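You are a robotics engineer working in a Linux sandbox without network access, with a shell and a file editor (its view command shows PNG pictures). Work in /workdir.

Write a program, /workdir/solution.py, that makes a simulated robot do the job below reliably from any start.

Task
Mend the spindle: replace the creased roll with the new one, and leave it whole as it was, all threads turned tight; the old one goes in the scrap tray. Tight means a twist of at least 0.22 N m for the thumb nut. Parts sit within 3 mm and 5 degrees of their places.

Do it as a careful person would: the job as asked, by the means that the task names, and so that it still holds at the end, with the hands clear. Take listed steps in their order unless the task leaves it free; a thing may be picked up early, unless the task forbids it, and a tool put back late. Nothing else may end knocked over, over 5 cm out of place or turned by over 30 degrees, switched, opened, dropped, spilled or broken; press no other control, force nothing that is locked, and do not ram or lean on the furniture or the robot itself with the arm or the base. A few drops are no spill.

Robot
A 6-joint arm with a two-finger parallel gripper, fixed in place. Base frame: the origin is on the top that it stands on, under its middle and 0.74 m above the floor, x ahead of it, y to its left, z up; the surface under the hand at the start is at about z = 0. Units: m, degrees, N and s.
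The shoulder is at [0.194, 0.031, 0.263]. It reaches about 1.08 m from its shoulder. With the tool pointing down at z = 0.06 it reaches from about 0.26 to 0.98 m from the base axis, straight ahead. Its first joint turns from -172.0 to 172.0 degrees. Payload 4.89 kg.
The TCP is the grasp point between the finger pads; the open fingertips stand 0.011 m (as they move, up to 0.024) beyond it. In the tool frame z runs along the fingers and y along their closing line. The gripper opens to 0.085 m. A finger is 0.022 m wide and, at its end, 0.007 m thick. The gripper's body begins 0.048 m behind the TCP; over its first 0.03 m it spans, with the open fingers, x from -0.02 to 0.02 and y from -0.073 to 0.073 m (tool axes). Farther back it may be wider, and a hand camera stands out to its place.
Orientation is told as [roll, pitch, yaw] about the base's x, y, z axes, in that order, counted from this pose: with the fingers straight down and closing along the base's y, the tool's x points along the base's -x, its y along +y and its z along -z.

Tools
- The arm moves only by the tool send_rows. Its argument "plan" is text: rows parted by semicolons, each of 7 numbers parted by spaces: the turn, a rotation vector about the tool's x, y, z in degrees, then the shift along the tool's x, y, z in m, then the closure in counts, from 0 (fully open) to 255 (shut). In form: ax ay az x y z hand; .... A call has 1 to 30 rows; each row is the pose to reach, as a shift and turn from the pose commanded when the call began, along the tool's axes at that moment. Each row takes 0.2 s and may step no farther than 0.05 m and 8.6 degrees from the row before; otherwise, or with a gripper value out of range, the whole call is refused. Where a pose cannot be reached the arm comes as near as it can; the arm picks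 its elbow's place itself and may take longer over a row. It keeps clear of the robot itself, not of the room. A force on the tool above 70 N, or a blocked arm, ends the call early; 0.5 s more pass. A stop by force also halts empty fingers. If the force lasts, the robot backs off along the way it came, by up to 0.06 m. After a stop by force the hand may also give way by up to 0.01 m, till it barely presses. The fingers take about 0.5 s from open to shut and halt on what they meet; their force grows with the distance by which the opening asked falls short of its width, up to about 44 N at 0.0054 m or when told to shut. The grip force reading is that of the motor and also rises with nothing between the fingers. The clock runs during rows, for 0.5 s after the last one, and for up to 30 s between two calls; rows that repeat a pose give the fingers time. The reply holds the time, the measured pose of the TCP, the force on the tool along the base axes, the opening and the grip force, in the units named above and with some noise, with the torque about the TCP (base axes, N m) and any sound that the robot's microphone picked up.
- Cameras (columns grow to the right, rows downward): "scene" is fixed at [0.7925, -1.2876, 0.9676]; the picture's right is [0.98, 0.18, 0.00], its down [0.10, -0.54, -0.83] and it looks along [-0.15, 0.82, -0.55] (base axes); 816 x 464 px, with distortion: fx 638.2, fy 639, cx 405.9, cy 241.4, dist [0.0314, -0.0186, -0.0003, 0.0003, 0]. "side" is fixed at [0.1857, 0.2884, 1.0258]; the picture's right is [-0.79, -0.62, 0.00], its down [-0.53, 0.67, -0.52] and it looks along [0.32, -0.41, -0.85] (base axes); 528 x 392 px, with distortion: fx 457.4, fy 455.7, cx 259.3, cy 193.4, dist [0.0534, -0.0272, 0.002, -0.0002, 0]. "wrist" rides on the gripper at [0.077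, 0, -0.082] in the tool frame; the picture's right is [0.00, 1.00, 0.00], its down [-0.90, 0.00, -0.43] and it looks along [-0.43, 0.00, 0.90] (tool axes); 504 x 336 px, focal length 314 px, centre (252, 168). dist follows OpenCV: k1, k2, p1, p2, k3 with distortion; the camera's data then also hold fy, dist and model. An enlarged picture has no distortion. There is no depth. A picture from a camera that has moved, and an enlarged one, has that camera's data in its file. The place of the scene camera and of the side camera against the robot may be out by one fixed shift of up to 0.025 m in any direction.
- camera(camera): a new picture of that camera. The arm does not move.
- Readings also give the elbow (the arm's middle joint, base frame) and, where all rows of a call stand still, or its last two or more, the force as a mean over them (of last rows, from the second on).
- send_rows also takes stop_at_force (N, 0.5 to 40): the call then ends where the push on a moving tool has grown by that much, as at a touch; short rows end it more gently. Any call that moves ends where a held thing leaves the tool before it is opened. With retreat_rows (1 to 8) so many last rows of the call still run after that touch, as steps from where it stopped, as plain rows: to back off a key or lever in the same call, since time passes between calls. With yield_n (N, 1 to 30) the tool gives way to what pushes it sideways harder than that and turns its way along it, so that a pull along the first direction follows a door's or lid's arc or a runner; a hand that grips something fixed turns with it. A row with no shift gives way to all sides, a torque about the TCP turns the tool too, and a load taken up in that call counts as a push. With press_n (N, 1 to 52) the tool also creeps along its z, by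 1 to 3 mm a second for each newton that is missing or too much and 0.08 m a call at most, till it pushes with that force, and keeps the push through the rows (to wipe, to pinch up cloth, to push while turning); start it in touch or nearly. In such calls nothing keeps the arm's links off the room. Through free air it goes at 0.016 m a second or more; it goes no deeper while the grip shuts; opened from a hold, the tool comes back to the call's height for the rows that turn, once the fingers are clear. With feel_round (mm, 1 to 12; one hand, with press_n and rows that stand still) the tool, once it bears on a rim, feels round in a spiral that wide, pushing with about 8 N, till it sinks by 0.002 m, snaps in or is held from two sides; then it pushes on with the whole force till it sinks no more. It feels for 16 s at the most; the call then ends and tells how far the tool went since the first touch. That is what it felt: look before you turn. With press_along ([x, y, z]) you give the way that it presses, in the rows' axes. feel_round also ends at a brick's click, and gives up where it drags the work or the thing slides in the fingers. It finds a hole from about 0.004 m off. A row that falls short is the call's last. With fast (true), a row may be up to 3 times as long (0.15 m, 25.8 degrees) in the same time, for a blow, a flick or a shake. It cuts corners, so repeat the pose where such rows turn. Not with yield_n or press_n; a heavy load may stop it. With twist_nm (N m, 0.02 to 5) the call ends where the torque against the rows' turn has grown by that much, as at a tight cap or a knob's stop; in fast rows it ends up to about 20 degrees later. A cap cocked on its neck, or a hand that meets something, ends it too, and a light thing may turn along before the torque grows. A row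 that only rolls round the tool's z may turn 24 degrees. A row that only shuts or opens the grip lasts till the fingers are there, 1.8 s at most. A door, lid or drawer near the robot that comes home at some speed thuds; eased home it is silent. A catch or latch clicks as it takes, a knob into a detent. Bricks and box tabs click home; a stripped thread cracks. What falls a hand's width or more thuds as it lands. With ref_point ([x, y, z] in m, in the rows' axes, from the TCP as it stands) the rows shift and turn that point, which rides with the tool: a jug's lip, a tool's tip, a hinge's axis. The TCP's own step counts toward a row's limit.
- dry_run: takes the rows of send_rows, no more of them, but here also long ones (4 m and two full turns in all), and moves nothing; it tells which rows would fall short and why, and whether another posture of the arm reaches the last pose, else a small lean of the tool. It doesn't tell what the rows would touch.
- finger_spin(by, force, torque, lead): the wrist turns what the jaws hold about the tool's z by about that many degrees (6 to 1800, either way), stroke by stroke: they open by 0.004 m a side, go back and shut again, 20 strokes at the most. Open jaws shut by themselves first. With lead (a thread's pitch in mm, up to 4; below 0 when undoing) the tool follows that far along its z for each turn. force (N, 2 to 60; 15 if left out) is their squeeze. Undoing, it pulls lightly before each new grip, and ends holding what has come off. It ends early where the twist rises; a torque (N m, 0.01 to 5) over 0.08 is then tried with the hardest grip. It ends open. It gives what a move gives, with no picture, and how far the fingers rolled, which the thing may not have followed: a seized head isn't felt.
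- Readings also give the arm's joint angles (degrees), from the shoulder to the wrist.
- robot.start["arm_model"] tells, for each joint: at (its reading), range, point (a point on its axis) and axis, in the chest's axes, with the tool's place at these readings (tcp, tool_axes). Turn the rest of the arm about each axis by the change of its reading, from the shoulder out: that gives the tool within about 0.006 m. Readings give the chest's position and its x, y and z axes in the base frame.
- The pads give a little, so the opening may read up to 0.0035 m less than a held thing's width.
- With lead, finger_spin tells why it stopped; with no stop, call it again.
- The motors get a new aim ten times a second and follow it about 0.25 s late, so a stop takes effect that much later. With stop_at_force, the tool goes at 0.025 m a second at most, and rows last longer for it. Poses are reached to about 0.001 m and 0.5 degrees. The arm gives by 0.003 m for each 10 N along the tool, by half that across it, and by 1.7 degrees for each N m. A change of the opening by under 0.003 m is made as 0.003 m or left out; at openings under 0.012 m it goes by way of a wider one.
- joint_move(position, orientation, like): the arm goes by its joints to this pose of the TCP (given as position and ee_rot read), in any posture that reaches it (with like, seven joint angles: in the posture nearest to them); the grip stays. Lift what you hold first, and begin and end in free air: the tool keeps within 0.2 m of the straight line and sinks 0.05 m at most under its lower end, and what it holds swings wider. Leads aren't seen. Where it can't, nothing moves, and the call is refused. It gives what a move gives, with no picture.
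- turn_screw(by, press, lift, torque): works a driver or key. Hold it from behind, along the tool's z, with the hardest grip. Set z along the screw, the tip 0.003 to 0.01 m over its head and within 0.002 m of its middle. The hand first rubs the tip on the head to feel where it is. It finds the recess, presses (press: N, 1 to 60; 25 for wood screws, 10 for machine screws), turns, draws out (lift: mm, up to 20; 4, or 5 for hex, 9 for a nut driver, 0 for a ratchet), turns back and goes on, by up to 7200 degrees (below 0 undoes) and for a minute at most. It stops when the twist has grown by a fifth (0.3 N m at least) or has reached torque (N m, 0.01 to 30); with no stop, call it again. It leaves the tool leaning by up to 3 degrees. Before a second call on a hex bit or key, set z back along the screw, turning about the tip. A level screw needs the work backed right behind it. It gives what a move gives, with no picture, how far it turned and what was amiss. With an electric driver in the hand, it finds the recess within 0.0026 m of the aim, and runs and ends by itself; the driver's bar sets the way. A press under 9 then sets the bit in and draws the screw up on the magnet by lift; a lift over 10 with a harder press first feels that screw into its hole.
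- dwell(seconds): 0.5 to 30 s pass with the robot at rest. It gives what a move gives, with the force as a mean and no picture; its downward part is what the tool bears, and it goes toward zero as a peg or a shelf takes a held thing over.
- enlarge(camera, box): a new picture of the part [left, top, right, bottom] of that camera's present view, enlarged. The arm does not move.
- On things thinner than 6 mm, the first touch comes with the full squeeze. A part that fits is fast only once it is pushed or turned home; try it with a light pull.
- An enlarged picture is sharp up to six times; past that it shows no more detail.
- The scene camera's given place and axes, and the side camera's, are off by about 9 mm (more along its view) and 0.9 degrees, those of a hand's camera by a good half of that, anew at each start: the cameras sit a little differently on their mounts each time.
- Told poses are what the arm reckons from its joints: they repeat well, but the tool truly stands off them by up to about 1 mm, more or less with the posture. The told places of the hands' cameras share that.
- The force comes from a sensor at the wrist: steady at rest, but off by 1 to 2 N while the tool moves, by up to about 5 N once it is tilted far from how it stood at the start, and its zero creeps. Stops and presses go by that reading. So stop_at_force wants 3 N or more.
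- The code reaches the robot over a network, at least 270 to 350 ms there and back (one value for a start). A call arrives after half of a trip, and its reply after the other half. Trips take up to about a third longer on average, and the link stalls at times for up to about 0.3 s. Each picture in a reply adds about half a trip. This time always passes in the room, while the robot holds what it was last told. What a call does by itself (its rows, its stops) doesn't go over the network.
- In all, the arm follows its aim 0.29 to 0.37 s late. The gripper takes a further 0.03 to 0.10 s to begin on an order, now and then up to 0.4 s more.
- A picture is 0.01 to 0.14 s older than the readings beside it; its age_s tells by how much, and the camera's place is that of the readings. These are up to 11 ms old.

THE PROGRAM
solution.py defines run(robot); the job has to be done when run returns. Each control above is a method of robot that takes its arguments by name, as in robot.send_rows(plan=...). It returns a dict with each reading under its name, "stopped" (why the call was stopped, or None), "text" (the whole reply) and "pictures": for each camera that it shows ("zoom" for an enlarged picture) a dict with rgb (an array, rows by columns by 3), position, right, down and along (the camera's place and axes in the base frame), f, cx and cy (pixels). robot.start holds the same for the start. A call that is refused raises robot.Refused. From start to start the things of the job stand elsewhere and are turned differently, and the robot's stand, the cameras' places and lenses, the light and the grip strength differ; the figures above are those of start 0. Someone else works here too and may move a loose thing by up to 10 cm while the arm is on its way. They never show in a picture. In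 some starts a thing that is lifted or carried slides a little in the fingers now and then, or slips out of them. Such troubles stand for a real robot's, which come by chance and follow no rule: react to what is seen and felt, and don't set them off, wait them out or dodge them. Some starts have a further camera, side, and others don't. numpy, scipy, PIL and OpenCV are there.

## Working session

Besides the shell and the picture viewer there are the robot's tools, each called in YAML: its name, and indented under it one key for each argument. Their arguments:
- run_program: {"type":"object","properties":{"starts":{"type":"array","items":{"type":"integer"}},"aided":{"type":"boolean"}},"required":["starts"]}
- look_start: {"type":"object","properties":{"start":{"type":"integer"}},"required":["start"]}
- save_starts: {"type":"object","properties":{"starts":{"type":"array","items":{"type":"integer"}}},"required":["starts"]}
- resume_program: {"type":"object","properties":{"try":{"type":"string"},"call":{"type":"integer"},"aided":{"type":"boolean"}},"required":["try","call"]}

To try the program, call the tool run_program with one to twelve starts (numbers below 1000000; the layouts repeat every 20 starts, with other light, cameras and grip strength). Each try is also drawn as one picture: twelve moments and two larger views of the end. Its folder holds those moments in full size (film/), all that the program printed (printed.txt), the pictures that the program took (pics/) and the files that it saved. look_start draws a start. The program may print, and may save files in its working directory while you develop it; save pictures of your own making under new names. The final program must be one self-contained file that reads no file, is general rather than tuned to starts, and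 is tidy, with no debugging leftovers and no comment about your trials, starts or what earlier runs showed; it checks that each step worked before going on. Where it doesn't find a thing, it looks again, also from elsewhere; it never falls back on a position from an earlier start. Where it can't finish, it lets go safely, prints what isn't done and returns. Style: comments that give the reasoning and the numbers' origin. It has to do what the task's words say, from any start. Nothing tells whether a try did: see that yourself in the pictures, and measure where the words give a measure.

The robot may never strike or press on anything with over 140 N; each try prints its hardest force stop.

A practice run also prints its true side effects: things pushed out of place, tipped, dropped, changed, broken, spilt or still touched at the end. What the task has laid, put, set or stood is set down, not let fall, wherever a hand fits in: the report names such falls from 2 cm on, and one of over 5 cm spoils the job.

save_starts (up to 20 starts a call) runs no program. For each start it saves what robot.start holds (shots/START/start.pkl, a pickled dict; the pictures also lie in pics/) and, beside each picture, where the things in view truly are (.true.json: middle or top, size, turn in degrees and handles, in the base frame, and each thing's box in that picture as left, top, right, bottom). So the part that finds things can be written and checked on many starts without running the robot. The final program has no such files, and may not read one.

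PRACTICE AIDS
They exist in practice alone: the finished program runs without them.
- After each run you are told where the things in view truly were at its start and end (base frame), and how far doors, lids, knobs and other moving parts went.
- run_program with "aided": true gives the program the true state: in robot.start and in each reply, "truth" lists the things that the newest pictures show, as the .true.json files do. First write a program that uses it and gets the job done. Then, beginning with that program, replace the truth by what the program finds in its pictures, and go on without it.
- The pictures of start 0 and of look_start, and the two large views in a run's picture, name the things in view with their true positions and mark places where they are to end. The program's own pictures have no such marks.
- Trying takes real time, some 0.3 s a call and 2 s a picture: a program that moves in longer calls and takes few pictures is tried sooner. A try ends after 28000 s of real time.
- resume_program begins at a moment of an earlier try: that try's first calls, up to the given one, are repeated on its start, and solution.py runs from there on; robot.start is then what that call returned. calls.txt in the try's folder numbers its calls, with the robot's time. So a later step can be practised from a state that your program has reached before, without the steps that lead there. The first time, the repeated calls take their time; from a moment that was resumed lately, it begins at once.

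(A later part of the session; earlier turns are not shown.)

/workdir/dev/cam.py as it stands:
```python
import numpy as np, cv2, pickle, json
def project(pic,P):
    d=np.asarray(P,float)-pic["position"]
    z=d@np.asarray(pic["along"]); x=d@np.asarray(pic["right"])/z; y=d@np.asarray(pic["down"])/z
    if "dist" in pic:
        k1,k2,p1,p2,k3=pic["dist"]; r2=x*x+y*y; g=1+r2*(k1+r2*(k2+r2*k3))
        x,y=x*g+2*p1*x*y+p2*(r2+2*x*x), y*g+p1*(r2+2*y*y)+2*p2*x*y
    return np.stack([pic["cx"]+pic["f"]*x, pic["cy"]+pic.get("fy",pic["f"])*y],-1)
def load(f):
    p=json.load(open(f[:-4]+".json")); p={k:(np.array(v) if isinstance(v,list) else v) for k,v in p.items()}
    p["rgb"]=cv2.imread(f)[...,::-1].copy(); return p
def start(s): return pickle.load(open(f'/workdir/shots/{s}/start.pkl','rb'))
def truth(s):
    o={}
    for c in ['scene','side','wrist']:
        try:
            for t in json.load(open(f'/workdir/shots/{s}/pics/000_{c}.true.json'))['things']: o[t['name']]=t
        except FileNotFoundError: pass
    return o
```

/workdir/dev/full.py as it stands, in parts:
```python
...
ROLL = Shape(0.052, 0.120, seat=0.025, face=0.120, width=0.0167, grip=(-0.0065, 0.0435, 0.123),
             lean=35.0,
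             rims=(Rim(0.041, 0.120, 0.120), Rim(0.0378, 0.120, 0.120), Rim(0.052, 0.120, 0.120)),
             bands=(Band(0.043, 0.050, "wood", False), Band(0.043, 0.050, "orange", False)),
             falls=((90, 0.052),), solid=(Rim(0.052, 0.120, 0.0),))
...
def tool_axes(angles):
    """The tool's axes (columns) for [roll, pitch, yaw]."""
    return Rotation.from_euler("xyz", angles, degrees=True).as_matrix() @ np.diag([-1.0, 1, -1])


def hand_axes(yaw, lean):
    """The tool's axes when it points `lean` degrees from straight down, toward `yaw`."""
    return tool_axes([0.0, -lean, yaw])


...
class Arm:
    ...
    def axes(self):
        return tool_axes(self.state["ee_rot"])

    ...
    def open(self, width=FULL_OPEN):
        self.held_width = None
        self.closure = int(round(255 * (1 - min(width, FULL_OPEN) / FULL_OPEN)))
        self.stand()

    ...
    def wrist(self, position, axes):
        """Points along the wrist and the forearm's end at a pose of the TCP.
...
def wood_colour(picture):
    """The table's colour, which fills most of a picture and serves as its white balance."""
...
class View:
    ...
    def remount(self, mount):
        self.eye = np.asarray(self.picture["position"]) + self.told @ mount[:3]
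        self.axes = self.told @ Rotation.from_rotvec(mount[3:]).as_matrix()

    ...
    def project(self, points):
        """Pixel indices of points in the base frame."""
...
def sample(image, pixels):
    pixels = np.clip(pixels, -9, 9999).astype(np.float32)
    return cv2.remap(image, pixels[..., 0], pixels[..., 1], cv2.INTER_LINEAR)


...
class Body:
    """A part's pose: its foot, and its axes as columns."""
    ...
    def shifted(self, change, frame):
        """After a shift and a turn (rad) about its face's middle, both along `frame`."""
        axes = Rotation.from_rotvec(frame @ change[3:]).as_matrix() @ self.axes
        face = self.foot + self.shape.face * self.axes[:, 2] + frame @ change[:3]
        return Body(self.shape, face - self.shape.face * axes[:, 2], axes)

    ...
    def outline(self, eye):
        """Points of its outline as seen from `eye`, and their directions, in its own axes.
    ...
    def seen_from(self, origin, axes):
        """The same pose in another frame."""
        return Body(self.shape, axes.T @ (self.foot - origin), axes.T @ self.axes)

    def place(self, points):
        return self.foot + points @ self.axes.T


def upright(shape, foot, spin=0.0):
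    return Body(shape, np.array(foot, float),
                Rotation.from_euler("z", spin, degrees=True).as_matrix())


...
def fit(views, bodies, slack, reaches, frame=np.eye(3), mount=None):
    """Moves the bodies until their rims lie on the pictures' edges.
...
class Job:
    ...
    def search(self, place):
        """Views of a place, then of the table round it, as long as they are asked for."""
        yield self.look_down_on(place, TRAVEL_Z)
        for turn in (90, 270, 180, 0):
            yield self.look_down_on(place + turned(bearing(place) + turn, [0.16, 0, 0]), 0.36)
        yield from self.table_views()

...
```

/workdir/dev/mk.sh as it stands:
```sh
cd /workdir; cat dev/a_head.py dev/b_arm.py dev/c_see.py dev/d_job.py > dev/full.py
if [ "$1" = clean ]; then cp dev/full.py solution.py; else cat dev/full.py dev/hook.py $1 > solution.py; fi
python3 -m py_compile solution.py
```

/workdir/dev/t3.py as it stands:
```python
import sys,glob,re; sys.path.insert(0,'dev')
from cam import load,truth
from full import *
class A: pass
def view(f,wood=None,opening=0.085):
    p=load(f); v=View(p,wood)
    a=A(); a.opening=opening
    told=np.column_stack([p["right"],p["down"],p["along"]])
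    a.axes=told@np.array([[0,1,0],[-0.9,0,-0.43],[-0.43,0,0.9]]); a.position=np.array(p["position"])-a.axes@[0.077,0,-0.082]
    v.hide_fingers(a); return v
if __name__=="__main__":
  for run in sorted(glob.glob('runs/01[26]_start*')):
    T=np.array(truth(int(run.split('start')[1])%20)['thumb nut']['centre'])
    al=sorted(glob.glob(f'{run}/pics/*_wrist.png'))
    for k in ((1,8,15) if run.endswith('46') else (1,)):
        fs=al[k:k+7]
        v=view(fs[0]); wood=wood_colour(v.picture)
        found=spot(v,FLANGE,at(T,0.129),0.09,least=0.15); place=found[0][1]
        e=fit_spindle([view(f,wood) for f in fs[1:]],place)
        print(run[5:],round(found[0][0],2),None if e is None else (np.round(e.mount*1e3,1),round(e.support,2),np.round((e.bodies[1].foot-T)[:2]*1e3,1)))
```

```bash
cd /workdir; ls runs/028_start46/pics | grep png | tail -9; cat > dev/t6.py <<'E'
import sys,time; sys.path.insert(0,'dev')
from t3 import *
P='runs/028_start46/pics/'
mount=np.array([2.9,-6,6.2,8,2.5,0.5])/1e3
wood=wood_colour(load('runs/022_start46/pics/105_wrist.png'))
fs=sorted(glob.glob(P+'*.png'))[-3:-1]
ims=[]
for f in fs:
    v=view(f,wood,0.0167); v.remount(mount)
    p=v.picture; told=np.column_stack([p["right"],p["down"],p["along"]]); axes=told@np.array([[0,1,0],[-0.9,0,-0.43],[-0.43,0,0.9]]); axes=Rotation.from_matrix(axes).as_matrix(); pos=np.array(p["position"])-axes@[0.077,0,-0.082]
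    body=upright(ROLL,pos+axes@[0.0664,-0.044,0.1033])
    r=fit([v],[body],np.array([0.005, 0.001, 0.005, 0.015, 0.05,0]),(0.002,0.0015,0.001,0.001),frame=axes); b=r.bodies[0]; print(f,r.support,b.seen_from(pos,axes).foot,b.tilt)
    im=v.rgb.astype(np.uint8)[...,::-1].copy()
    k=840/im.shape[1]; im=cv2.resize(im,None,fx=k,fy=k)
    for p in v.project(b.place(b.outline(v.eye)[0])): cv2.circle(im,tuple(int(x) for x in (p+0.5)*k),1,(0,0,255),-1)
    ims.append(im)
cv2.imwrite('m.png',np.hstack(ims))
E
sed -i 's/\[-3:-1\]/[-4:-2]/' dev/t6.py; python3 dev/t6.py; grep -E '^\[(5[4-6]|6[4-9])\]   ' runs/028_start46/log.txt | cut -c1-170
```

```text
430_wrist.png
431_zoom.png
452_wrist.png
460_wrist.png
461_zoom.png
467_wrist.png
473_wrist.png
483_wrist.png
489_wrist.png
runs/028_start46/pics/467_wrist.png 0.225 [ 0.06835378 -0.04304464  0.10209792] 1.195606353732815
runs/028_start46/pics/473_wrist.png 0.5128205128205128 [ 0.06655868 -0.04496315  0.10259939] 0.8893210808782968
[54]   . send_rows  t 1118.5 [0.4181, -0.1766, 0.1228] [0.0, -34.8, -114.2] F [0.4, -0.4, 1.3] T [0.11, 0.01, -0.06] op 0.0348  
[55]   . send_rows  t 1120.2 [0.4182, -0.1765, 0.123] [-0.1, -35.1, -114.1] F [-0.4, 0.1, 2.6] T [0.09, -0.2, -0.02] op 0.0168  
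[65]   . send_rows  t 1127.7 [0.4282, -0.1817, 0.1452] [0.2, -34.8, -107.3] F [-0.2, 0.2, -2.2] T [0.06, -0.24, -0.01] op 0.0168  
[67]   . send_rows  t 1129.8 [0.4252, -0.1865, 0.1431] [-0.6, -35.5, -106.8] F [-0.2, 0.3, -2.9] T [-0.01, -0.24, 0.0] op 0.0168  
[68]   . send_rows  t 1131.3 [0.426, -0.1866, 0.144] [0.1, -35.4, -107.2] F [-0.5, 0.0, -2.9] T [0.05, -0.27, 0.01] op 0.0168  
[69]   . send_rows {'stop_at_force': 5} t 1134.8 [0.4257, -0.1866, 0.1231] [0.1, -35.4, -107.2] F [-0.8, 0.2, -2.3] T [0.04, -0.33, 0.05] op 0.0168 STOP stopped in row 13
```

View /workdir/m.png

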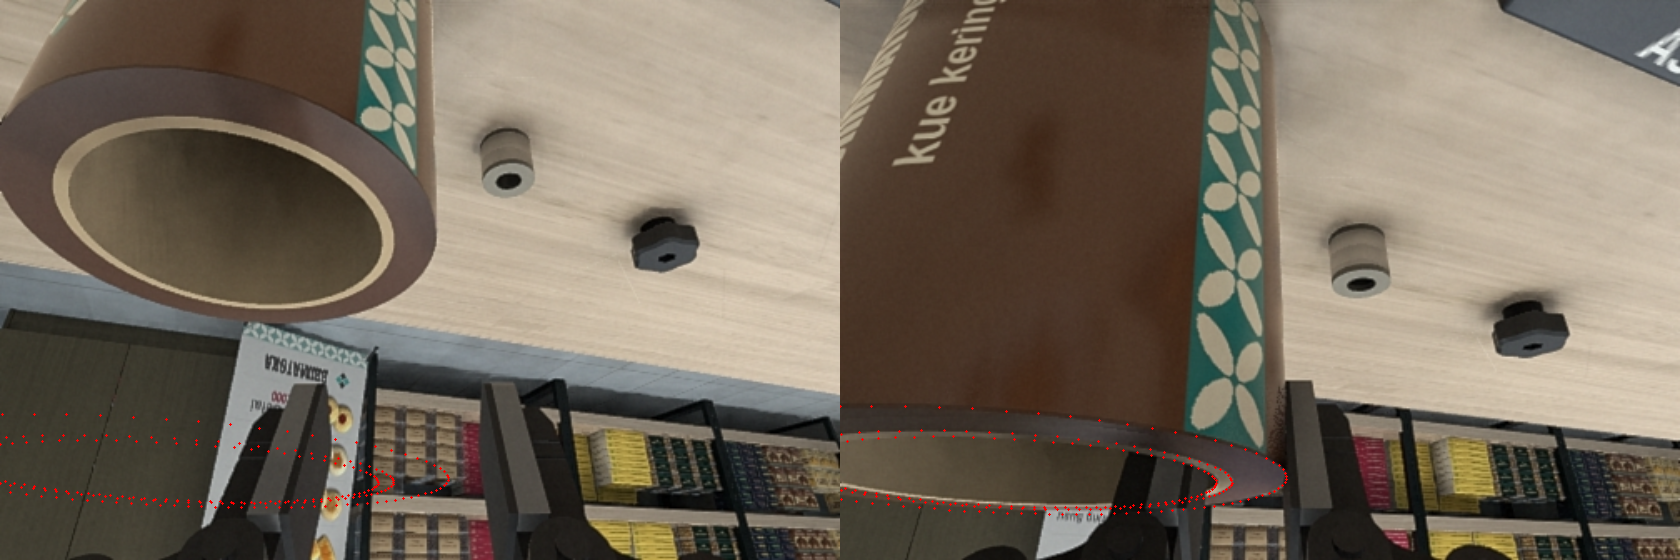

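```bash
cd /workdir; cat > dev/t6.py <<'E'
import sys,time; sys.path.insert(0,'dev')
from t3 import *
P='runs/028_start46/pics/'
mount=np.array([2.9,-6,6.2,8,2.5,0.5])/1e3
wood=wood_colour(load('runs/022_start46/pics/105_wrist.png'))
ims=[]
f=P+'483_wrist.png'
for hold in ([0.0664,-0.044,0.1033],[0.071,-0.0435,0.0989]):
    v=view(f,wood,0.0167); v.remount(mount)
    pos=np.array([0.4282, -0.1817, 0.1452]); axes=tool_axes([0.2, -34.8, -107.3])
    body=upright(ROLL,pos+axes@hold)
    r=fit([v],[body],np.array([0.005, 0.001, 0.005, 0.015, 0.05,0]),(0.002,0.0015,0.001,0.001),frame=axes); b=r.bodies[0]; print(f,r.support,b.seen_from(pos,axes).foot,b.tilt)
    im=v.rgb.astype(np.uint8)[...,::-1].copy()
    k=4; im=cv2.resize(im,None,fx=k,fy=k)
    for p in v.project(b.place(b.outline(v.eye)[0])):
        cv2.circle(im,tuple(int(x) for x in (p+0.5)*k),2,(0,0,255) if sample(v.seen,p[None,None])>0.99 else (255,0,0),-1)
    ims.append(im[850:,:1400])
cv2.imwrite('m.png',np.vstack(ims))
E
python3 dev/t6.py
```

```text
runs/028_start46/pics/483_wrist.png 0.6216216216216216 [ 0.06856708 -0.04349913  0.10132323] 0.2696616982058586
runs/028_start46/pics/483_wrist.png 0.59375 [ 0.06931282 -0.04352797  0.10063828] 0.32708816424096854
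```

View /workdir/m.png

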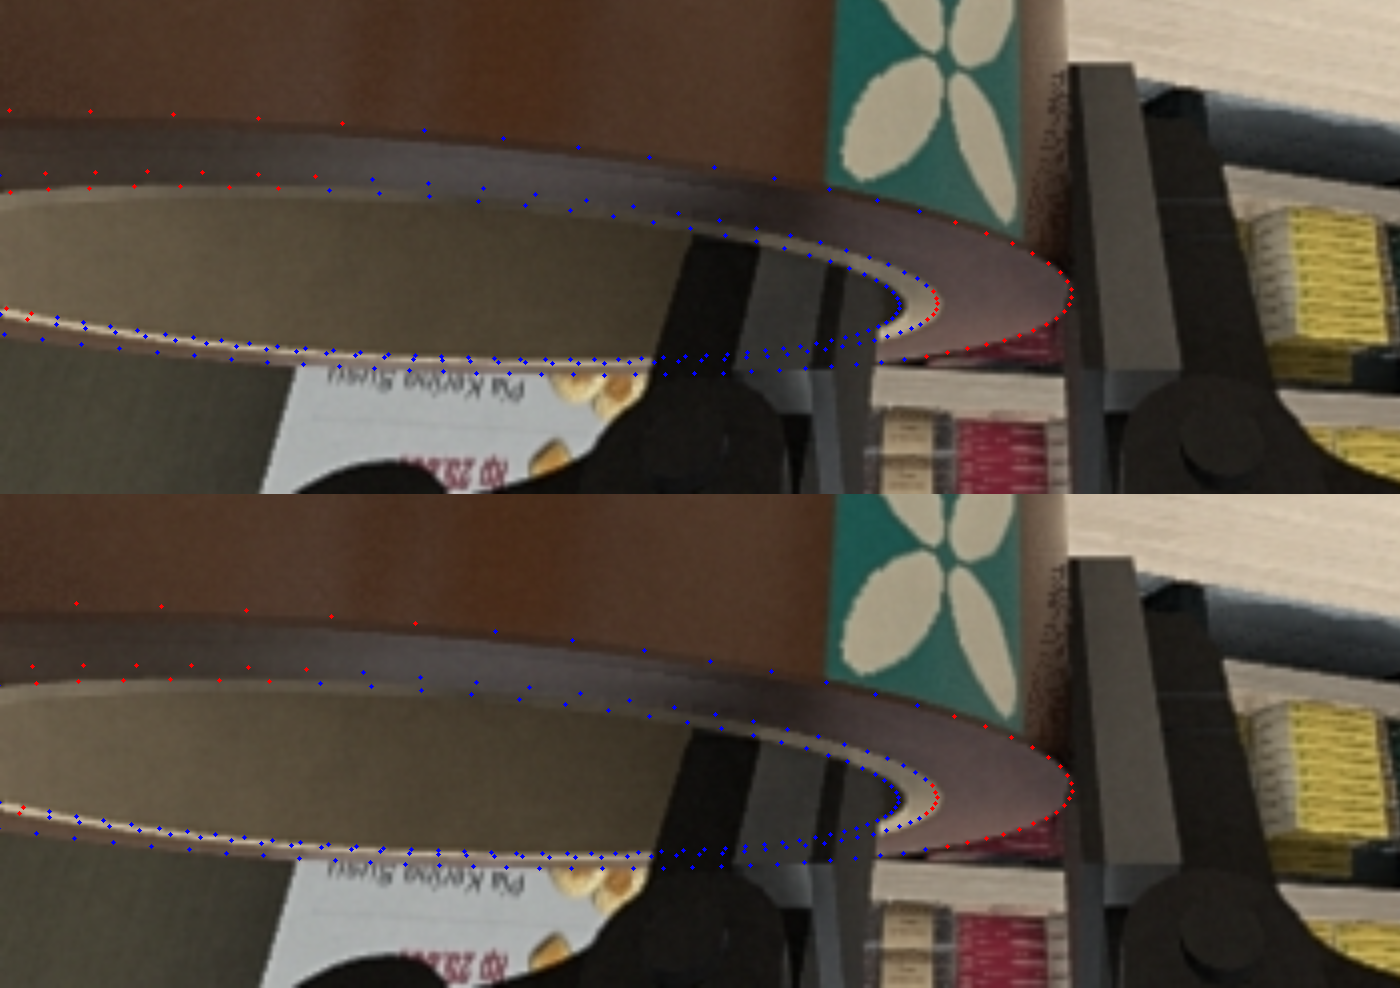

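```bash
cd /workdir; cat > dev/t8.py <<'E'
import sys,time; sys.path.insert(0,'dev')
from t3 import *
import full
p=load('runs/028_start46/pics/483_wrist.png')
told=Rotation.from_matrix(np.column_stack([p["right"],p["down"],p["along"]])).as_matrix()
A0=tool_axes([0.2, -34.8, -107.3]); M=told.T@A0; off=A0.T@(p["position"]-np.array([0.4282, -0.1817, 0.1452]))
slack=np.array([0.005, 0.001, 0.005, 0.015, 0.05,0])
def go(v,pos,axes):
    body=Body(ROLL,pos+axes@[0.0655,-0.044,0.1040],axes@hand_axes(0,35).T)
    def tried(x,z,sw): return fit([v],[body.shifted(np.array([x,0,z,0,np.radians(sw),0]),axes)],slack,(0.002,0.0015,0.001,0.001),frame=axes)
    a=tried(0,0,0); sl=np.arange(-2,3)*0.004
    b=max((tried(x,z,s) for x in sl for z in sl+0.004 for s in (-8,0,8)),key=lambda r:r.support)
    f=lambda r:f"{r.support:.2f} {np.round(r.bodies[0].seen_from(pos,axes).foot*1e3-[65.5,-44,104],1)}".ljust(26)
    return a.support,f(a)+f(b)
for run in sorted(glob.glob('runs/021_start*'))+['runs/028_start46']:
    log=open(run+'/log.txt').read(); m=re.search(r'calibrate \[([^\]]*)\]',log)
    mount=np.array(m.group(1).split(),float)/1e3 if m else np.array([2.9,-6,6.2,8,2.5,0.5])/1e3
    for f in sorted(glob.glob(run+'/pics/*wrist.png')):
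        p=load(f); told=Rotation.from_matrix(np.column_stack([p["right"],p["down"],p["along"]])).as_matrix(); axes=told@M; pos=p["position"]-axes@off
        if abs(np.degrees(np.arccos(-axes[2,2]))-35)>10: continue
        if p['rgb'][20:200,60:200].mean()>125: continue
        v=view(f,np.array([200,180,160.]),0.0167); v.remount(mount); s,t=go(v,pos,axes)
        v.seen[:]=1; s2,t2=go(v,pos,axes)
        if max(s,s2)>0.4: print(f[9:16],f[-13:-10],t,'|',t2)
E
python3 dev/t8.py
```

```text
start52 120 0.84 [0.1 0.2 0.2]        0.84 [0.1 0.2 0.2]         | 0.64 [0.3 0.1 0.1]        0.64 [0.3 0.1 0.1]        
start52 126 0.93 [-0.1  0.   0.6]     0.93 [-0.1  0.   0.6]      | 0.69 [0.3 0.2 0.3]        0.69 [0.3 0.2 0.3]        
start52 148 0.93 [ 0.4 -0.8 -0.1]     0.93 [ 0.4 -0.8 -0.1]      | 0.73 [ 0.7 -0.8 -0.2]     0.73 [ 0.7 -0.8 -0.2]     
start52 152 0.85 [ 0.3 -1.   0. ]     0.85 [ 0.3 -1.   0. ]      | 0.66 [ 0.6 -0.8 -0.1]     0.66 [ 0.6 -0.8 -0.1]     
start53 123 0.91 [ 0.3 -0.9  0.1]     0.91 [ 0.3 -0.9  0.1]      | 0.65 [ 0.6 -0.7 -0.1]     0.65 [ 0.6 -0.7 -0.1]     
start53 130 0.89 [ 0.1 -0.8  0.3]     0.89 [ 0.1 -0.8  0.3]      | 0.70 [ 0.5 -0.8  0.1]     0.70 [ 0.5 -0.8  0.1]     
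start53 148 0.93 [ 0.7 -0.3 -0.5]     0.93 [ 0.7 -0.3 -0.5]      | 0.72 [ 0.9 -0.3 -0.6]     0.72 [ 0.9 -0.3 -0.6]     
start53 167 0.96 [-0.7 -0.1  0.9]     0.96 [-0.7 -0.1  0.9]      | 0.71 [-0.5 -0.1  0.8]     0.71 [-0.5 -0.1  0.8]     
start53 172 0.91 [-0.7 -0.2  0.9]     0.91 [-0.7 -0.2  0.9]      | 0.69 [-0.5 -0.1  0.8]     0.69 [-0.5 -0.1  0.8]     
start54 119 0.83 [-0.8 -0.7  0.7]     0.87 [-1.  -0.8  0.9]      | 0.54 [-0.  -0.6  0.1]     0.55 [-0.3 -0.6  0.4]     
start54 126 0.86 [-1.  -0.8  0.9]     0.89 [-1.1 -0.8  1. ]      | 0.58 [ 0.5 -0.4 -0.3]     0.60 [-0.2 -0.5  0.4]     
start54 146 0.89 [ 0.8 -0.6  0.1]     0.89 [ 0.8 -0.6  0.1]      | 0.66 [ 1.8 -0.4 -0.5]     0.67 [ 2.  -0.4 -0.8]     
start54 150 0.91 [ 0.4 -0.5  0.4]     0.96 [-0.7 -0.1  1.7]      | 0.63 [ 1.5 -0.4 -0.3]     0.64 [ 1.4 -0.4 -0.3]     
start55 141 0.91 [ 0.  -1.1  0.1]     0.91 [ 0.  -1.1  0.1]      | 0.66 [ 0.6 -1.  -0.1]     0.66 [ 0.6 -1.  -0.1]     
start55 148 0.88 [-0.3 -1.   0.4]     0.88 [-0.3 -1.   0.4]      | 0.73 [ 0.3 -0.8  0.1]     0.73 [ 0.3 -0.8  0.1]     
start55 168 0.88 [ 0.8 -0.2  0. ]     0.88 [ 0.8 -0.2  0. ]      | 0.70 [ 1.3 -0.  -0.3]     0.70 [ 1.3 -0.  -0.3]     
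start55 177 0.91 [ 0.7 -0.2  0. ]     0.91 [ 0.7 -0.2  0. ]      | 0.70 [ 1.1 -0.1 -0.2]     0.70 [ 1.1 -0.1 -0.2]     
start56 128 0.87 [ 0.2  0.4 -0.1]     0.87 [ 0.2  0.4 -0.1]      | 0.65 [ 0.4  0.5 -0.2]     0.65 [ 0.4  0.5 -0.2]     
start56 134 0.93 [0.  0.3 0. ]        0.93 [0.  0.3 0. ]         | 0.70 [ 0.1  0.3 -0.1]     0.70 [ 0.1  0.3 -0.1]     
start56 153 0.86 [ 0.5  0.2 -0.3]     0.86 [ 0.5  0.2 -0.3]      | 0.71 [ 0.6  0.1 -0.4]     0.71 [ 0.6  0.1 -0.4]     
start56 157 0.83 [ 0.4  0.1 -0.3]     0.83 [ 0.4  0.1 -0.3]      | 0.69 [ 0.5  0.1 -0.3]     0.69 [ 0.5  0.1 -0.3]     
start57 122 0.89 [-0.9 -0.   0.6]     0.89 [-0.9 -0.   0.6]      | 0.66 [-0.9 -0.   0.6]     0.66 [-0.9 -0.   0.6]     
start57 128 0.91 [-1.  -0.1  0.6]     0.91 [-1.  -0.1  0.6]      | 0.70 [-1.1 -0.2  0.7]     0.70 [-1.1 -0.2  0.7]     
start57 148 0.96 [-0.1 -0.   0.3]     0.96 [-0.1 -0.   0.3]      | 0.72 [-0.1 -0.1  0.3]     0.72 [-0.1 -0.1  0.3]     
start57 152 0.94 [-0.3 -0.1  0.4]     0.94 [-0.3 -0.1  0.4]      | 0.72 [-0.2 -0.1  0.4]     0.72 [-0.2 -0.1  0.4]     
start58 118 0.77 [ 0.1 -0.3  0. ]     0.77 [ 0.1 -0.3  0. ]      | 0.58 [ 0.8 -0.3 -0.4]     0.59 [ 0.9 -0.3 -0.5]     
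start58 124 0.82 [-0.3 -0.2  0.4]     0.82 [-0.3 -0.2  0.4]      | 0.65 [ 0.6 -0.2 -0.2]     0.66 [ 0.6 -0.2 -0.2]     
start59 145 0.79 [-0.2 -1.1 -0. ]     0.79 [-0.2 -1.1 -0. ]      | 0.62 [ 0.1 -1.  -0.2]     0.62 [ 0.  -1.  -0.2]     
start59 151 0.87 [-0.2 -1.2 -0. ]     0.87 [-0.2 -1.2 -0. ]      | 0.63 [ 0.  -1.  -0.2]     0.64 [-0.  -1.  -0.2]     
start59 174 0.84 [ 0.2 -0.7  0.2]     0.85 [ 0.3 -0.7  0.1]      | 0.64 [ 0.4 -0.7  0.1]     0.64 [ 0.4 -0.7  0.1]     
start59 178 0.82 [ 0.  -0.7  0.3]     0.82 [ 0.  -0.7  0.3]      | 0.63 [ 0.4 -0.7  0.1]     0.63 [ 0.4 -0.7  0.1]     
start60 115 0.84 [0.6 0.5 0.6]        0.84 [0.6 0.5 0.6]         | 0.62 [0.9 0.6 0.4]        0.62 [0.9 0.6 0.4]        
start60 142 0.83 [ 0.2 -0.4 -0.2]     0.83 [ 0.2 -0.4 -0.2]      | 0.66 [ 0.5 -0.3 -0.3]     0.67 [ 0.6 -0.3 -0.3]     
start60 146 0.80 [ 0.3 -0.5 -0.2]     0.80 [ 0.3 -0.5 -0.2]      | 0.62 [ 0.5 -0.4 -0.3]     0.64 [ 0.6 -0.4 -0.4]     
start61 122 0.90 [-0.4  0.   0.6]     0.90 [-0.4  0.   0.6]      | 0.60 [-0.1  0.3  0.5]     0.61 [-1.   0.4  1.3]     
start61 128 0.88 [-0.3  0.3  0.6]     0.92 [-0.7  0.2  0.9]      | 0.62 [-0.1  0.6  0.5]     0.62 [-0.9  0.5  1.3]     
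start61 150 0.73 [-2.3  0.   1.8]     0.80 [-1.  -0.6  0.3]      | 0.58 [-1.  -0.4  1.3]     0.58 [-1.  -0.4  1.3]     
start61 154 0.88 [-1.2 -0.7  1.5]     0.88 [-1.5 -0.7  1.7]      | 0.60 [-1.  -0.2  1.4]     0.64 [-1.9 -0.1  2.3]     
start46 473 0.54 [-3.3 -1.5  1.4]     0.87 [ 2.9  1.3 -8. ]      | 0.52 [ 2.3  0.2 -2.1]     0.57 [  7.4   3.4 -10.9]  
start46 483 0.63 [-0.   0.9  0.5]     0.87 [ 2.7  1.4 -8.1]      | 0.55 [ 2.   0.1 -1.8]     0.67 [ 3.9  3.4 -8. ]     
```

```bash
cd /workdir; sh dev/mk.sh
```

```text
(no output)
```

run_program:
  starts: [58,60]
  aided: true

```text
start 58: the program ran to its end; ended at 90 s after 45 calls; force stops 1, the hardest at 70 N; side effects: none; picture: runs/029_start58/film.png
truly, at the start (base frame, m): lower flange middle [0.523, -0.113, 0.041], turned -45.0 degrees; new roll middle [0.704, -0.155, 0.06], turned 129.0 degrees; upper flange middle [0.523, -0.113, 0.153], turned -45.0 degrees; brake sleeve middle [0.523, -0.113, 0.188], turned -45.0 degrees; thumb nut middle [0.523, -0.113, 0.212], turned -45.0 degrees; creased roll middle [0.523, -0.113, 0.085], turned -45.0 degrees; film scrap top [0.865, -0.29, 0.004], turned -55.0 degrees; film spindle leaflet middle [0.479, 0.245, 0.133], turned -42.0 degrees
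truly, at the end (base frame, m): lower flange middle [0.523, -0.113, 0.041], turned -45.0 degrees; new roll middle [0.704, -0.155, 0.06], turned 129.0 degrees; upper flange middle [0.523, -0.113, 0.153], turned -45.0 degrees; brake sleeve middle [0.524, -0.114, 0.188], turned -45.0 degrees; thumb nut middle [0.523, -0.113, 0.212], turned -42.0 degrees; creased roll middle [0.523, -0.113, 0.085], turned -45.0 degrees; film scrap top [0.865, -0.29, 0.004], turned -55.0 degrees
Stopped: the thumb nut sticks on the rod. Not done: take off the thumb nut; take off the brake sleeve; take off the upper flange; scrap the creased roll; put on the new roll; put on the upper flange; put on the brake sleeve; screw the thumb nut tight.

start 60: the program ran to its end; ended at 820 s after 240 calls; force stops 0; side effects: none; picture: runs/029_start60/film.png
truly, at the start (base frame, m): lower flange middle [0.559, -0.148, 0.041], turned -45.0 degrees; new roll middle [0.65, -0.363, 0.06], turned 77.0 degrees; upper flange middle [0.559, -0.148, 0.153], turned -45.0 degrees; brake sleeve middle [0.559, -0.148, 0.188], turned -45.0 degrees; thumb nut middle [0.559, -0.148, 0.212], turned -45.0 degrees; creased roll middle [0.559, -0.148, 0.085], turned -45.0 degrees; film scrap top [0.885, -0.216, 0.004], turned -26.0 degrees
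truly, at the end (base frame, m): lower flange middle [0.559, -0.149, 0.04], turned -45.0 degrees; new roll middle [0.559, -0.149, 0.085], turned 127.0 degrees; upper flange middle [0.558, -0.149, 0.152], turned -45.0 degrees; brake sleeve middle [0.559, -0.149, 0.188], turned -46.0 degrees; thumb nut middle [0.559, -0.148, 0.212], turned -76.0 degrees; creased roll middle [0.89, -0.212, 0.064], turned -53.0 degrees; film scrap top [0.885, -0.215, 0.004], turned -26.0 degrees; film spindle leaflet middle [0.583, 0.167, 0.133], turned -39.0 degrees
The spindle is mended; the thumb nut took 0.33 N m.
```

```bash
cd /workdir; grep -E '^\[(3[3-9]|4[0-9])\]' runs/029_start58/log.txt | cut -c1-420; echo; grep -E 'finger_spin' runs/021_start58/log.txt | cut -c1-420; dev/T 029_start60
```

```text
[33]   . finger_spin {'by': -1080, 'force': 40, 'lead': -1.5} t 72.6 [0.5233, -0.1132, 0.2292] [0.0, -0.3, 1.7] F [-0.2, -1.0, 0.1] T [0.27, -0.04, -0.05] op 0.0378 STOP the force on the tool passed its limit at 70 N (the readings are from after the stop); the ['stops so far: 1, the hardest at 70 N', 'fingers rolled: -14.0', 'strokes: 2']
[33] STOP the force on the tool passed its limit at 70 N (the readings are from after the stop); the commanded pose is now the measured one
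[33] park thumb nut
[35] roomiest thumb nut [ 0.474 -0.333  0.029] yaw -12 lean -1 crowd 0.00
[36] still_bare True
[37]   . send_rows {'stop_at_force': 20} t 75.4 [0.5233, -0.1132, 0.2292] [0.0, -0.2, 1.8] F [-0.7, -0.3, -0.3] T [0.15, 0.0, 0.02] op 0.0378 STOP stopped in row 4: the force on the tool changed by as much as was asked; the commanded pos ['stops so far: 1, the hardest at 70 N']
[37] EXC in park Unfinished('the thumb nut sticks on the rod')
[37] park thumb nut
[39] roomiest thumb nut [ 0.474 -0.333  0.029] yaw -12 lean -1 crowd 0.00
[40] still_bare True
[41]   . send_rows {'stop_at_force': 20} t 78.2 [0.5233, -0.1132, 0.2292] [0.0, -0.2, 1.8] F [0.0, 0.2, -0.2] T [-0.02, 0.03, 0.07] op 0.0378 STOP stopped in row 4: the force on the tool changed by as much as was asked; the commanded pos ['stops so far: 1, the hardest at 70 N']
[41] EXC in park Unfinished('the thumb nut sticks on the rod')
[42]   . send_rows {'stop_at_force': 5} t 79.5 [0.5233, -0.1132, 0.2292] [0.0, -0.3, 1.8] F [0.3, 0.1, -0.1] T [-0.07, 0.03, 0.06] op 0.0378 STOP stopped in row 2: the force on the tool changed by as much as was asked; the commanded pos ['stops so far: 1, the hardest at 70 N']
[43]   . send_rows  t 81.1 [0.5233, -0.1132, 0.2292] [0.0, -0.3, 1.8] F [0.1, -0.4, -0.2] T [0.04, 0.02, 0.0] op 0.0563  ['stops so far: 1, the hardest at 70 N']
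[44]   . send_rows {'stop_at_force': 10} t 88.0 [0.5227, -0.1127, 0.375] [0.0, -0.3, 1.8] F [0.2, -0.3, -0.7] T [0.06, 0.03, -0.02] op 0.057  ['stops so far: 1, the hardest at 70 N']
[44] SLID thumb nut [ 0.4  0.2 17.2  0. ] -> [  0.6  -0.3 163.    0. ] z 0.212 t 88.0 held since 72.6
[45]   . send_rows {'stop_at_force': 10} t 89.4 [0.5237, -0.1132, 0.3797] [0.0, -0.3, 1.8] F [-0.2, -0.6, -1.0] T [0.08, -0.02, -0.01] op 0.057  ['stops so far: 1, the hardest at 70 N']
[45] SLID thumb nut [  0.6  -0.3 163.    0. ] -> [  1.6   0.2 167.7   0. ] z 0.212 t 89.4 held since 72.6

[33]   . finger_spin {'by': -1080, 'force': 40, 'lead': -1.5} t 137.2 [0.523, -0.1131, 0.2339] [-0.4, -0.8, 119.5] F [0.1, -0.5, -0.4] T [0.08, 0.02, -0.01] op 0.0576  ['fingers rolled: -851.0', 'strokes: 7']
[34]   . finger_spin {'by': -1080, 'force': 40, 'lead': -1.5} t 203.3 [0.5235, -0.1133, 0.2372] [0.8, -0.7, 119.7] F [0.3, -0.4, -0.4] T [0.07, 0.07, -0.01] op 0.057  ['fingers rolled: -720.0', 'strokes: 5']
[35]   . finger_spin {'by': -1080, 'force': 40, 'lead': -1.5} t 266.5 [0.5233, -0.113, 0.2461] [0.4, -0.2, 120.0] F [0.4, -0.3, -0.9] T [0.04, 0.08, -0.03] op 0.0378 STOP it has come off its thread and is still held ['fingers rolled: -720.0', 'strokes: 5']
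== 029_start60
[34] SLID thumb nut [-0.7 -0.7 19.6  0. ] -> [-0.2 -0.4 21.7  1. ] z 0.226 t 264.2 held since 135.0
[106] SLID creased roll [ 30.3 -43.1  55.1   1. ] -> [ 30.1 -43.3  57.9   2. ] z 0.115 t 395.6 held since 388.7
[239] fastened True torque 0.33
   feel_round: 2
```

```bash
cd /workdir; grep -E '^\[(2[2-9]|3[0-3])\]' runs/029_start58/log.txt | cut -c1-260; echo; grep -E '^\[(2[2-9]|3[0-2])\]' runs/021_start58/log.txt | cut -c1-260; grep -h finger_spin runs/02[019]_start*/log.txt | grep "'by': -" | cut -c1-260 | awk '{$2="";$3="";$4="";$5="";$6="";$7="";$8="";$9=""; print}' | grep -E '^\[(3[0-9]|4[0-9]|5[0-9])\]' | head -40
```

```text
[22] roomiest thumb nut [ 0.523 -0.113  0.23 ] yaw -12 lean 0 crowd 2.19
[23]   . send_rows  t 46.5 [0.6585, -0.0481, 0.4215] [-0.2, -0.3, -4.2] F [-0.1, -0.3, -0.6] T [0.02, -0.02, -0.01] op 0.0563  
[24]   . send_rows  t 48.9 [0.5235, -0.1128, 0.3091] [0.5, 0.0, -12.1] F [0.5, -0.3, 0.0] T [0.04, 0.09, 0.01] op 0.0563  
[25]   . send_rows {'stop_at_force': 4} t 50.6 [0.5234, -0.1126, 0.2904] [0.4, 0.1, -12.1] F [0.3, -0.3, 0.1] T [0.04, 0.05, 0.01] op 0.0563  
[27] recognise thumb nut at [ 0.526 -0.113  0.2  ] sup [0.89] tilt 0 head 0 err [ 0.4 -0.1  0. ] tilt 0 yaw -45.0
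[27] sight thumb nut ok
[28]   . send_rows {'stop_at_force': 4} t 55.8 [0.5235, -0.1125, 0.2306] [0.4, 0.0, -12.1] F [0.4, -0.3, 0.0] T [0.04, 0.06, 0.01] op 0.0563  
[29]   . send_rows  t 57.3 [0.5237, -0.1133, 0.2297] [-0.1, -0.1, -12.6] F [0.3, -0.1, 0.1] T [0.0, 0.04, 0.01] op 0.0563  
[30]   . send_rows  t 59.1 [0.523, -0.113, 0.2297] [0.0, -0.1, -12.6] F [-0.2, -0.3, 0.2] T [0.07, 0.0, 0.0] op 0.0387  
[32] check_hold hold [ 0.3  0.  28.7] lean -0.7 True sup 0.86 err [-0.4  0.1  1. ] tilt 0 yaw -45.0
[33]   . finger_spin {'by': -1080, 'force': 40, 'lead': -1.5} t 72.6 [0.5233, -0.1132, 0.2292] [0.0, -0.3, 1.7] F [-0.2, -1.0, 0.1] T [0.27, -0.04, -0.05] op 0.0378 STOP the force on the tool passed its limit at 70 N (the readings are from after the stop); the
[33] STOP the force on the tool passed its limit at 70 N (the readings are from after the stop); the commanded pose is now the measured one
[33] park thumb nut

[22] best_yaw thumb nut [ 0.523 -0.113  0.2  ] wanted -12 -> -12
[23]   . send_rows  t 47.2 [0.6572, -0.0479, 0.4199] [-0.4, -0.2, -4.0] F [0.0, -0.4, -0.4] T [0.05, -0.01, -0.01] op 0.0563  
[24]   . send_rows  t 49.5 [0.5239, -0.1124, 0.3102] [0.5, -0.1, -12.2] F [0.9, 0.2, 0.0] T [-0.02, 0.13, -0.01] op 0.0563  
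[25]   . send_rows {'stop_at_force': 4} t 51.5 [0.5238, -0.1124, 0.2891] [0.4, 0.0, -12.2] F [0.3, -0.5, 0.1] T [0.06, 0.04, 0.01] op 0.0563  
[27] sight thumb nut err [ 0.2 -0.1  0. ] tilt 0 yaw -45.0
[28]   . send_rows  t 54.0 [0.523, -0.1132, 0.2893] [-0.1, -0.2, -12.2] F [0.3, -0.3, 0.0] T [0.05, 0.06, 0.01] op 0.0563  
[29]   . send_rows {'stop_at_force': 4} t 58.0 [0.523, -0.1129, 0.2302] [-0.1, -0.2, -12.2] F [0.0, -0.1, -0.2] T [0.01, -0.01, 0.02] op 0.0563  
[30]   . send_rows  t 59.7 [0.5231, -0.1129, 0.2305] [0.0, -0.2, -12.2] F [-0.2, -0.1, 0.2] T [0.02, -0.03, 0.01] op 0.0387  
[32] check_hold hold [ 0.2 -0.1 29.9] lean -0.9 True sup 0.93 err [-0.3  0.   0.6] tilt 0 yaw -45.0
[33]         t 135.6 [0.4883, -0.219, 0.2341] [0.4, 0.5, 105.9] F [-0.3, 0.5, 0.0] T [-0.06, -0.05, 0.0] op 0.0567 ['fingers rolled: -851.0', 'strokes: 7']
[34]         t 198.9 [0.4883, -0.2201, 0.2375] [-1.2, 0.6, 106.4] F [-0.4, 0.9, 0.1] T [-0.13, -0.04, 0.0] op 0.0567 ['fingers rolled: -720.0', 'strokes: 5']
[35]         t 262.1 [0.4883, -0.2191, 0.2454] [-0.6, 0.1, 107.2] F [-0.5, 0.4, 0.2] T [-0.06, -0.06, 0.0] op 0.0374 STOP it has come off its thread and is still held ['fingers rolled: -720.0', 'strokes: 5']
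[33]         t 123.0 [0.4501, 0.2896, 0.2329] [-0.9, 0.1, 175.5] F [0.4, 0.4, -0.9] T [-0.07, 0.05, 0.01] op 0.0576 ['fingers rolled: -681.0', 'strokes: 6']
[34]         t 190.4 [0.4501, 0.2899, 0.2355] [0.4, -0.5, 175.5] F [-0.1, 0.1, -0.2] T [-0.03, 0.0, 0.03] op 0.0564 ['fingers rolled: -720.0', 'strokes: 5']
[35]         t 255.8 [0.4503, 0.2899, 0.2385] [0.1, -0.1, 175.7] F [-0.2, 0.2, -0.7] T [-0.05, -0.02, 0.02] op 0.0564 ['fingers rolled: -720.0', 'strokes: 5']
[36]         t 274.2 [0.4497, 0.2901, 0.244] [0.2, 0.3, 175.5] F [-0.4, 0.0, -0.8] T [-0.01, -0.05, 0.02] op 0.0376 STOP it has come off its thread and is still held ['fingers rolled: -180.0', 'strokes: 2']
[33]         t 137.6 [0.4498, 0.1902, 0.234] [0.0, -0.3, 163.2] F [0.5, 0.3, -0.2] T [-0.03, 0.08, 0.01] op 0.0571 ['fingers rolled: -861.0', 'strokes: 7']
[34]         t 201.6 [0.45, 0.1904, 0.2369] [0.3, 0.4, 162.5] F [0.1, 0.0, 0.0] T [0.0, 0.01, 0.01] op 0.0571 ['fingers rolled: -720.0', 'strokes: 5']
[35]         t 263.8 [0.4496, 0.1909, 0.2452] [0.2, 0.4, 162.4] F [0.2, -0.3, -0.9] T [0.04, 0.01, 0.02] op 0.038 STOP it has come off its thread and is still held ['fingers rolled: -720.0', 'strokes: 5']
[33]         t 136.9 [0.5235, -0.2547, 0.234] [-0.7, -0.5, 105.1] F [0.5, -0.1, -0.4] T [0.03, 0.09, 0.01] op 0.0568 ['fingers rolled: -851.0', 'strokes: 7']
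[34]         t 201.7 [0.5237, -0.2546, 0.2371] [0.4, -0.5, 105.0] F [0.2, 0.0, -0.1] T [0.03, 0.02, 0.01] op 0.0568 ['fingers rolled: -720.0', 'strokes: 5']
[35]         t 264.3 [0.5237, -0.2553, 0.246] [0.0, 0.0, 105.1] F [0.5, -0.1, -1.1] T [0.02, 0.07, 0.01] op 0.0377 STOP it has come off its thread and is still held ['fingers rolled: -720.0', 'strokes: 5']
[37]         t 131.9 [0.2548, 0.3815, 0.233] [0.1, -0.1, -163.0] F [-0.6, 0.0, 0.1] T [-0.01, -0.09, 0.02] op 0.0567 ['fingers rolled: -681.0', 'strokes: 6']
[38]         t 197.9 [0.2554, 0.3818, 0.2361] [-0.3, 0.1, -162.8] F [0.0, -0.3, -0.5] T [0.04, 0.0, 0.0] op 0.0567 ['fingers rolled: -720.0', 'strokes: 5']
[39]         t 265.4 [0.2548, 0.3818, 0.2393] [0.1, -0.1, -163.0] F [-0.5, 0.2, 0.0] T [-0.03, -0.09, 0.02] op 0.0567 ['fingers rolled: -720.0', 'strokes: 5']
[40]         t 284.7 [0.2546, 0.3814, 0.2454] [0.1, 0.0, -163.2] F [0.0, -0.9, -0.1] T [0.13, 0.0, -0.01] op 0.0374 STOP it has come off its thread and is still held ['fingers rolled: -180.0', 'strokes: 2']
[34]         t 138.8 [0.5235, -0.1132, 0.2337] [-0.7, -0.5, 117.9] F [-0.2, -0.3, -0.9] T [0.05, -0.02, -0.01] op 0.0576 ['fingers rolled: -851.0', 'strokes: 7']
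[35]         t 206.2 [0.524, -0.1131, 0.2366] [0.5, -0.6, 117.8] F [-1.1, 0.0, -0.1] T [-0.01, -0.14, -0.01] op 0.0576 ['fingers rolled: -720.0', 'strokes: 5']
[36]         t 269.8 [0.524, -0.1136, 0.2446] [-0.2, 0.3, 117.6] F [-0.3, 0.4, -1.3] T [-0.06, -0.04, 0.0] op 0.0387 STOP it has come off its thread and is still held ['fingers rolled: -720.0', 'strokes: 5']
[33]         t 129.4 [0.4526, -0.2543, 0.2329] [0.5, -0.6, 100.8] F [-0.2, 0.0, -0.1] T [0.01, -0.02, 0.01] op 0.0559 ['fingers rolled: -671.0', 'strokes: 6']
[34]         t 197.3 [0.4524, -0.2543, 0.2363] [-0.3, 0.2, 100.6] F [0.1, 0.9, -0.2] T [-0.12, 0.02, 0.0] op 0.0568 ['fingers rolled: -720.0', 'strokes: 5']
[35]         t 265.3 [0.4526, -0.2541, 0.2401] [0.3, -0.2, 100.4] F [-0.4, 0.2, -0.3] T [-0.02, -0.04, 0.0] op 0.0568 ['fingers rolled: -720.0', 'strokes: 5']
[36]         t 284.6 [0.4528, -0.254, 0.2454] [0.2, 0.0, 100.3] F [0.5, 0.2, -0.9] T [-0.03, 0.09, 0.0] op 0.0376 STOP it has come off its thread and is still held ['fingers rolled: -180.0', 'strokes: 2']
[33]         t 137.2 [0.523, -0.1131, 0.2339] [-0.4, -0.8, 119.5] F [0.1, -0.5, -0.4] T [0.08, 0.02, -0.01] op 0.0576 ['fingers rolled: -851.0', 'strokes: 7']
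[34]         t 203.3 [0.5235, -0.1133, 0.2372] [0.8, -0.7, 119.7] F [0.3, -0.4, -0.4] T [0.07, 0.07, -0.01] op 0.057 ['fingers rolled: -720.0', 'strokes: 5']
[35]         t 266.5 [0.5233, -0.113, 0.2461] [0.4, -0.2, 120.0] F [0.4, -0.3, -0.9] T [0.04, 0.08, -0.03] op 0.0378 STOP it has come off its thread and is still held ['fingers rolled: -720.0', 'strokes: 5']
[33]         t 129.8 [0.559, -0.2184, 0.2335] [-0.1, 0.0, 108.9] F [0.5, -0.5, -0.1] T [0.08, 0.07, 0.0] op 0.0572 ['fingers rolled: -671.0', 'strokes: 6']
[34]         t 195.7 [0.5594, -0.2193, 0.236] [-0.1, 0.1, 108.1] F [0.9, -0.4, 0.1] T [0.07, 0.12, 0.02] op 0.0569 ['fingers rolled: -720.0', 'strokes: 5']
[35]         t 260.3 [0.5591, -0.2192, 0.2394] [-0.9, -0.2, 107.5] F [0.6, -0.2, 0.9] T [0.03, 0.08, 0.01] op 0.0569 ['fingers rolled: -720.0', 'strokes: 5']
[36]         t 279.0 [0.5589, -0.2194, 0.2448] [-0.6, 0.0, 117.4] F [1.0, 0.0, -0.2] T [0.0, 0.14, 0.01] op 0.0382 STOP it has come off its thread and is still held ['fingers rolled: -190.0', 'strokes: 2']
[33]         t 137.4 [0.5585, -0.1482, 0.2347] [0.5, 0.3, 115.2] F [0.1, -0.3, 0.0] T [0.03, 0.0, 0.0] op 0.0581 ['fingers rolled: -851.0', 'strokes: 7']
[34]         t 203.0 [0.5584, -0.1488, 0.2382] [-0.6, 0.6, 115.6] F [0.3, -0.5, 0.2] T [0.08, 0.04, 0.01] op 0.0581 ['fingers rolled: -720.0', 'strokes: 5']
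[35]         t 265.6 [0.5584, -0.1483, 0.2459] [-0.3, 0.5, 115.2] F [-0.3, -0.7, -0.8] T [0.09, -0.04, 0.0] op 0.0389 STOP it has come off its thread and is still held ['fingers rolled: -720.0', 'strokes: 5']
[35]         t 126.7 [0.5233, -0.1134, 0.233] [-0.4, -0.5, 118.9] F [0.0, 0.3, -0.2] T [-0.06, 0.01, 0.0] op 0.0577 ['fingers rolled: -671.0', 'strokes: 6']
[36]         t 192.5 [0.5235, -0.1131, 0.2358] [0.8, -0.4, 118.6] F [-0.4, -0.4, -0.9] T [0.04, -0.04, -0.01] op 0.0568 ['fingers rolled: -720.0', 'strokes: 5']
[37]         t 258.4 [0.5234, -0.1131, 0.2381] [-0.1, 0.3, 118.7] F [-0.4, 0.3, -1.1] T [-0.06, -0.04, 0.0] op 0.0563 ['fingers rolled: -720.0', 'strokes: 5']
[38]         t 277.1 [0.5232, -0.1125, 0.2443] [-0.2, 0.3, 118.7] F [-0.2, 0.2, -1.6] T [-0.05, -0.01, 0.0] op 0.0375 STOP it has come off its thread and is still held ['fingers rolled: -180.0', 'strokes: 2']
[33]         t 72.6 [0.5233, -0.1132, 0.2292] [0.0, -0.3, 1.7] F [-0.2, -1.0, 0.1] T [0.27, -0.04, -0.05] op 0.0378 STOP the force on the tool passed its limit at 70 N (the readings are from after the stop); the
[32]         t 135.0 [0.5587, -0.148, 0.2355] [0.7, 0.0, 115.4] F [0.2, -0.4, -0.2] T [0.06, 0.02, 0.0] op 0.0581 ['fingers rolled: -851.0', 'strokes: 7']
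```

```bash
cd /workdir; grep finger_spin runs/029_start60/log.txt | tail -3 | cut -c1-330; cat > /tmp/x.py <<'E'
def run(robot):
    def show(r): print(r["clock"],r["position"],r["ee_rot"],r["ft_force"],r["ft_torque"],r["opening"],r["stopped"],[l for l in r["text"].split("\n") if l.startswith(("fingers","strokes"))])
    show(robot.finger_spin(by=-200, force=40, lead=-1.5))
    show(robot.finger_spin(by=-200, force=40, lead=-1.5))
E
cp /tmp/x.py solution.py; sed -n '28,34p' runs/029_start58/calls.txt
```

```text
[229]   . finger_spin {'by': 1080, 'force': 20, 'lead': 1.5, 'torque': 0.4} t 701.1 [0.559, -0.1488, 0.2339] [-0.7, 0.4, 174.7] F [-0.3, -1.5, -0.6] T [0.21, -0.04, 0.02] op 0.0576  ['fingers rolled: 1070.0', 'strokes: 7']
[230]   . finger_spin {'by': 1080, 'force': 20, 'lead': 1.5, 'torque': 0.4} t 765.2 [0.5584, -0.1489, 0.2294] [-0.7, 0.2, 174.7] F [-0.3, -1.6, -0.9] T [0.21, -0.04, 0.02] op 0.0576  ['fingers rolled: 900.0', 'strokes: 6']
[231]   . finger_spin {'by': 1080, 'force': 20, 'lead': 1.5, 'torque': 0.4} t 801.1 [0.5585, -0.1488, 0.2288] [0.6, 0.2, -57.8] F [-0.1, -1.4, -0.5] T [0.18, -0.01, 0.02] op 0.0576 STOP the twist at the wrist rose to the torque asked for ['fingers rolled: 201.0', 'strokes: 4']
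28 55.8 s send_rows
29 57.3 s send_rows
30 59.1 s send_rows
31 59.4 s camera
32 59.9 s enlarge
33 72.6 s finger_spin
34 73.0 s dry_run
```

resume_program:
  try: "029_start58"
  call: 32

```text
start 58: the program ran to its end; ended at 118 s after 2 calls; force stops 0; side effects: none; picture: runs/030_start58/film.png
truly, at the start (base frame, m): lower flange middle [0.523, -0.113, 0.041], turned -45.0 degrees; new roll middle [0.704, -0.155, 0.06], turned 129.0 degrees; upper flange middle [0.523, -0.113, 0.153], turned -45.0 degrees; brake sleeve middle [0.523, -0.113, 0.188], turned -45.0 degrees; thumb nut middle [0.523, -0.113, 0.212], turned -45.0 degrees; creased roll middle [0.523, -0.113, 0.085], turned -45.0 degrees; film scrap top [0.865, -0.29, 0.004], turned -55.0 degrees; film spindle leaflet middle [0.479, 0.245, 0.133], turned -42.0 degrees
truly, at the end (base frame, m): lower flange middle [0.523, -0.113, 0.041], turned -45.0 degrees; new roll middle [0.704, -0.155, 0.06], turned 129.0 degrees; upper flange middle [0.523, -0.113, 0.153], turned -45.0 degrees; brake sleeve middle [0.523, -0.113, 0.188], turned -45.0 degrees; thumb nut middle [0.523, -0.113, 0.214], turned -17.0 degrees; creased roll middle [0.523, -0.113, 0.085], turned -45.0 degrees; film scrap top [0.865, -0.29, 0.004], turned -55.0 degrees; film spindle leaflet middle [0.479, 0.245, 0.133], turned -42.0 degrees; scrap tray middle [0.865, -0.29, 0.018], turned -55.0 degrees
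93.0 [0.5233, -0.113, 0.2305] [-0.2, -0.2, 7.3] [0.1, -0.5, -0.3] [0.07, 0.01, -0.02] 0.0576 None ['fingers rolled: -200.0', 'strokes: 4']
117.6 [0.523, -0.1131, 0.2312] [-0.1, -0.5, 26.8] [0.4, -0.2, -0.4] [0.04, 0.06, -0.01] 0.057 None ['fingers rolled: -200.0', 'strokes: 3']
```

```bash
cd /workdir; cat > solution.py <<'E'
def run(robot):
    def show(r): print(r["clock"],r["position"],r["ee_rot"],r["ft_force"],r["ft_torque"],r["opening"],r["stopped"],[l for l in r["text"].split("\n") if l.startswith(("fingers","strokes"))])
    show(robot.finger_spin(by=-1080, force=40, lead=-1.5))
E
```

```text
(no output)
```

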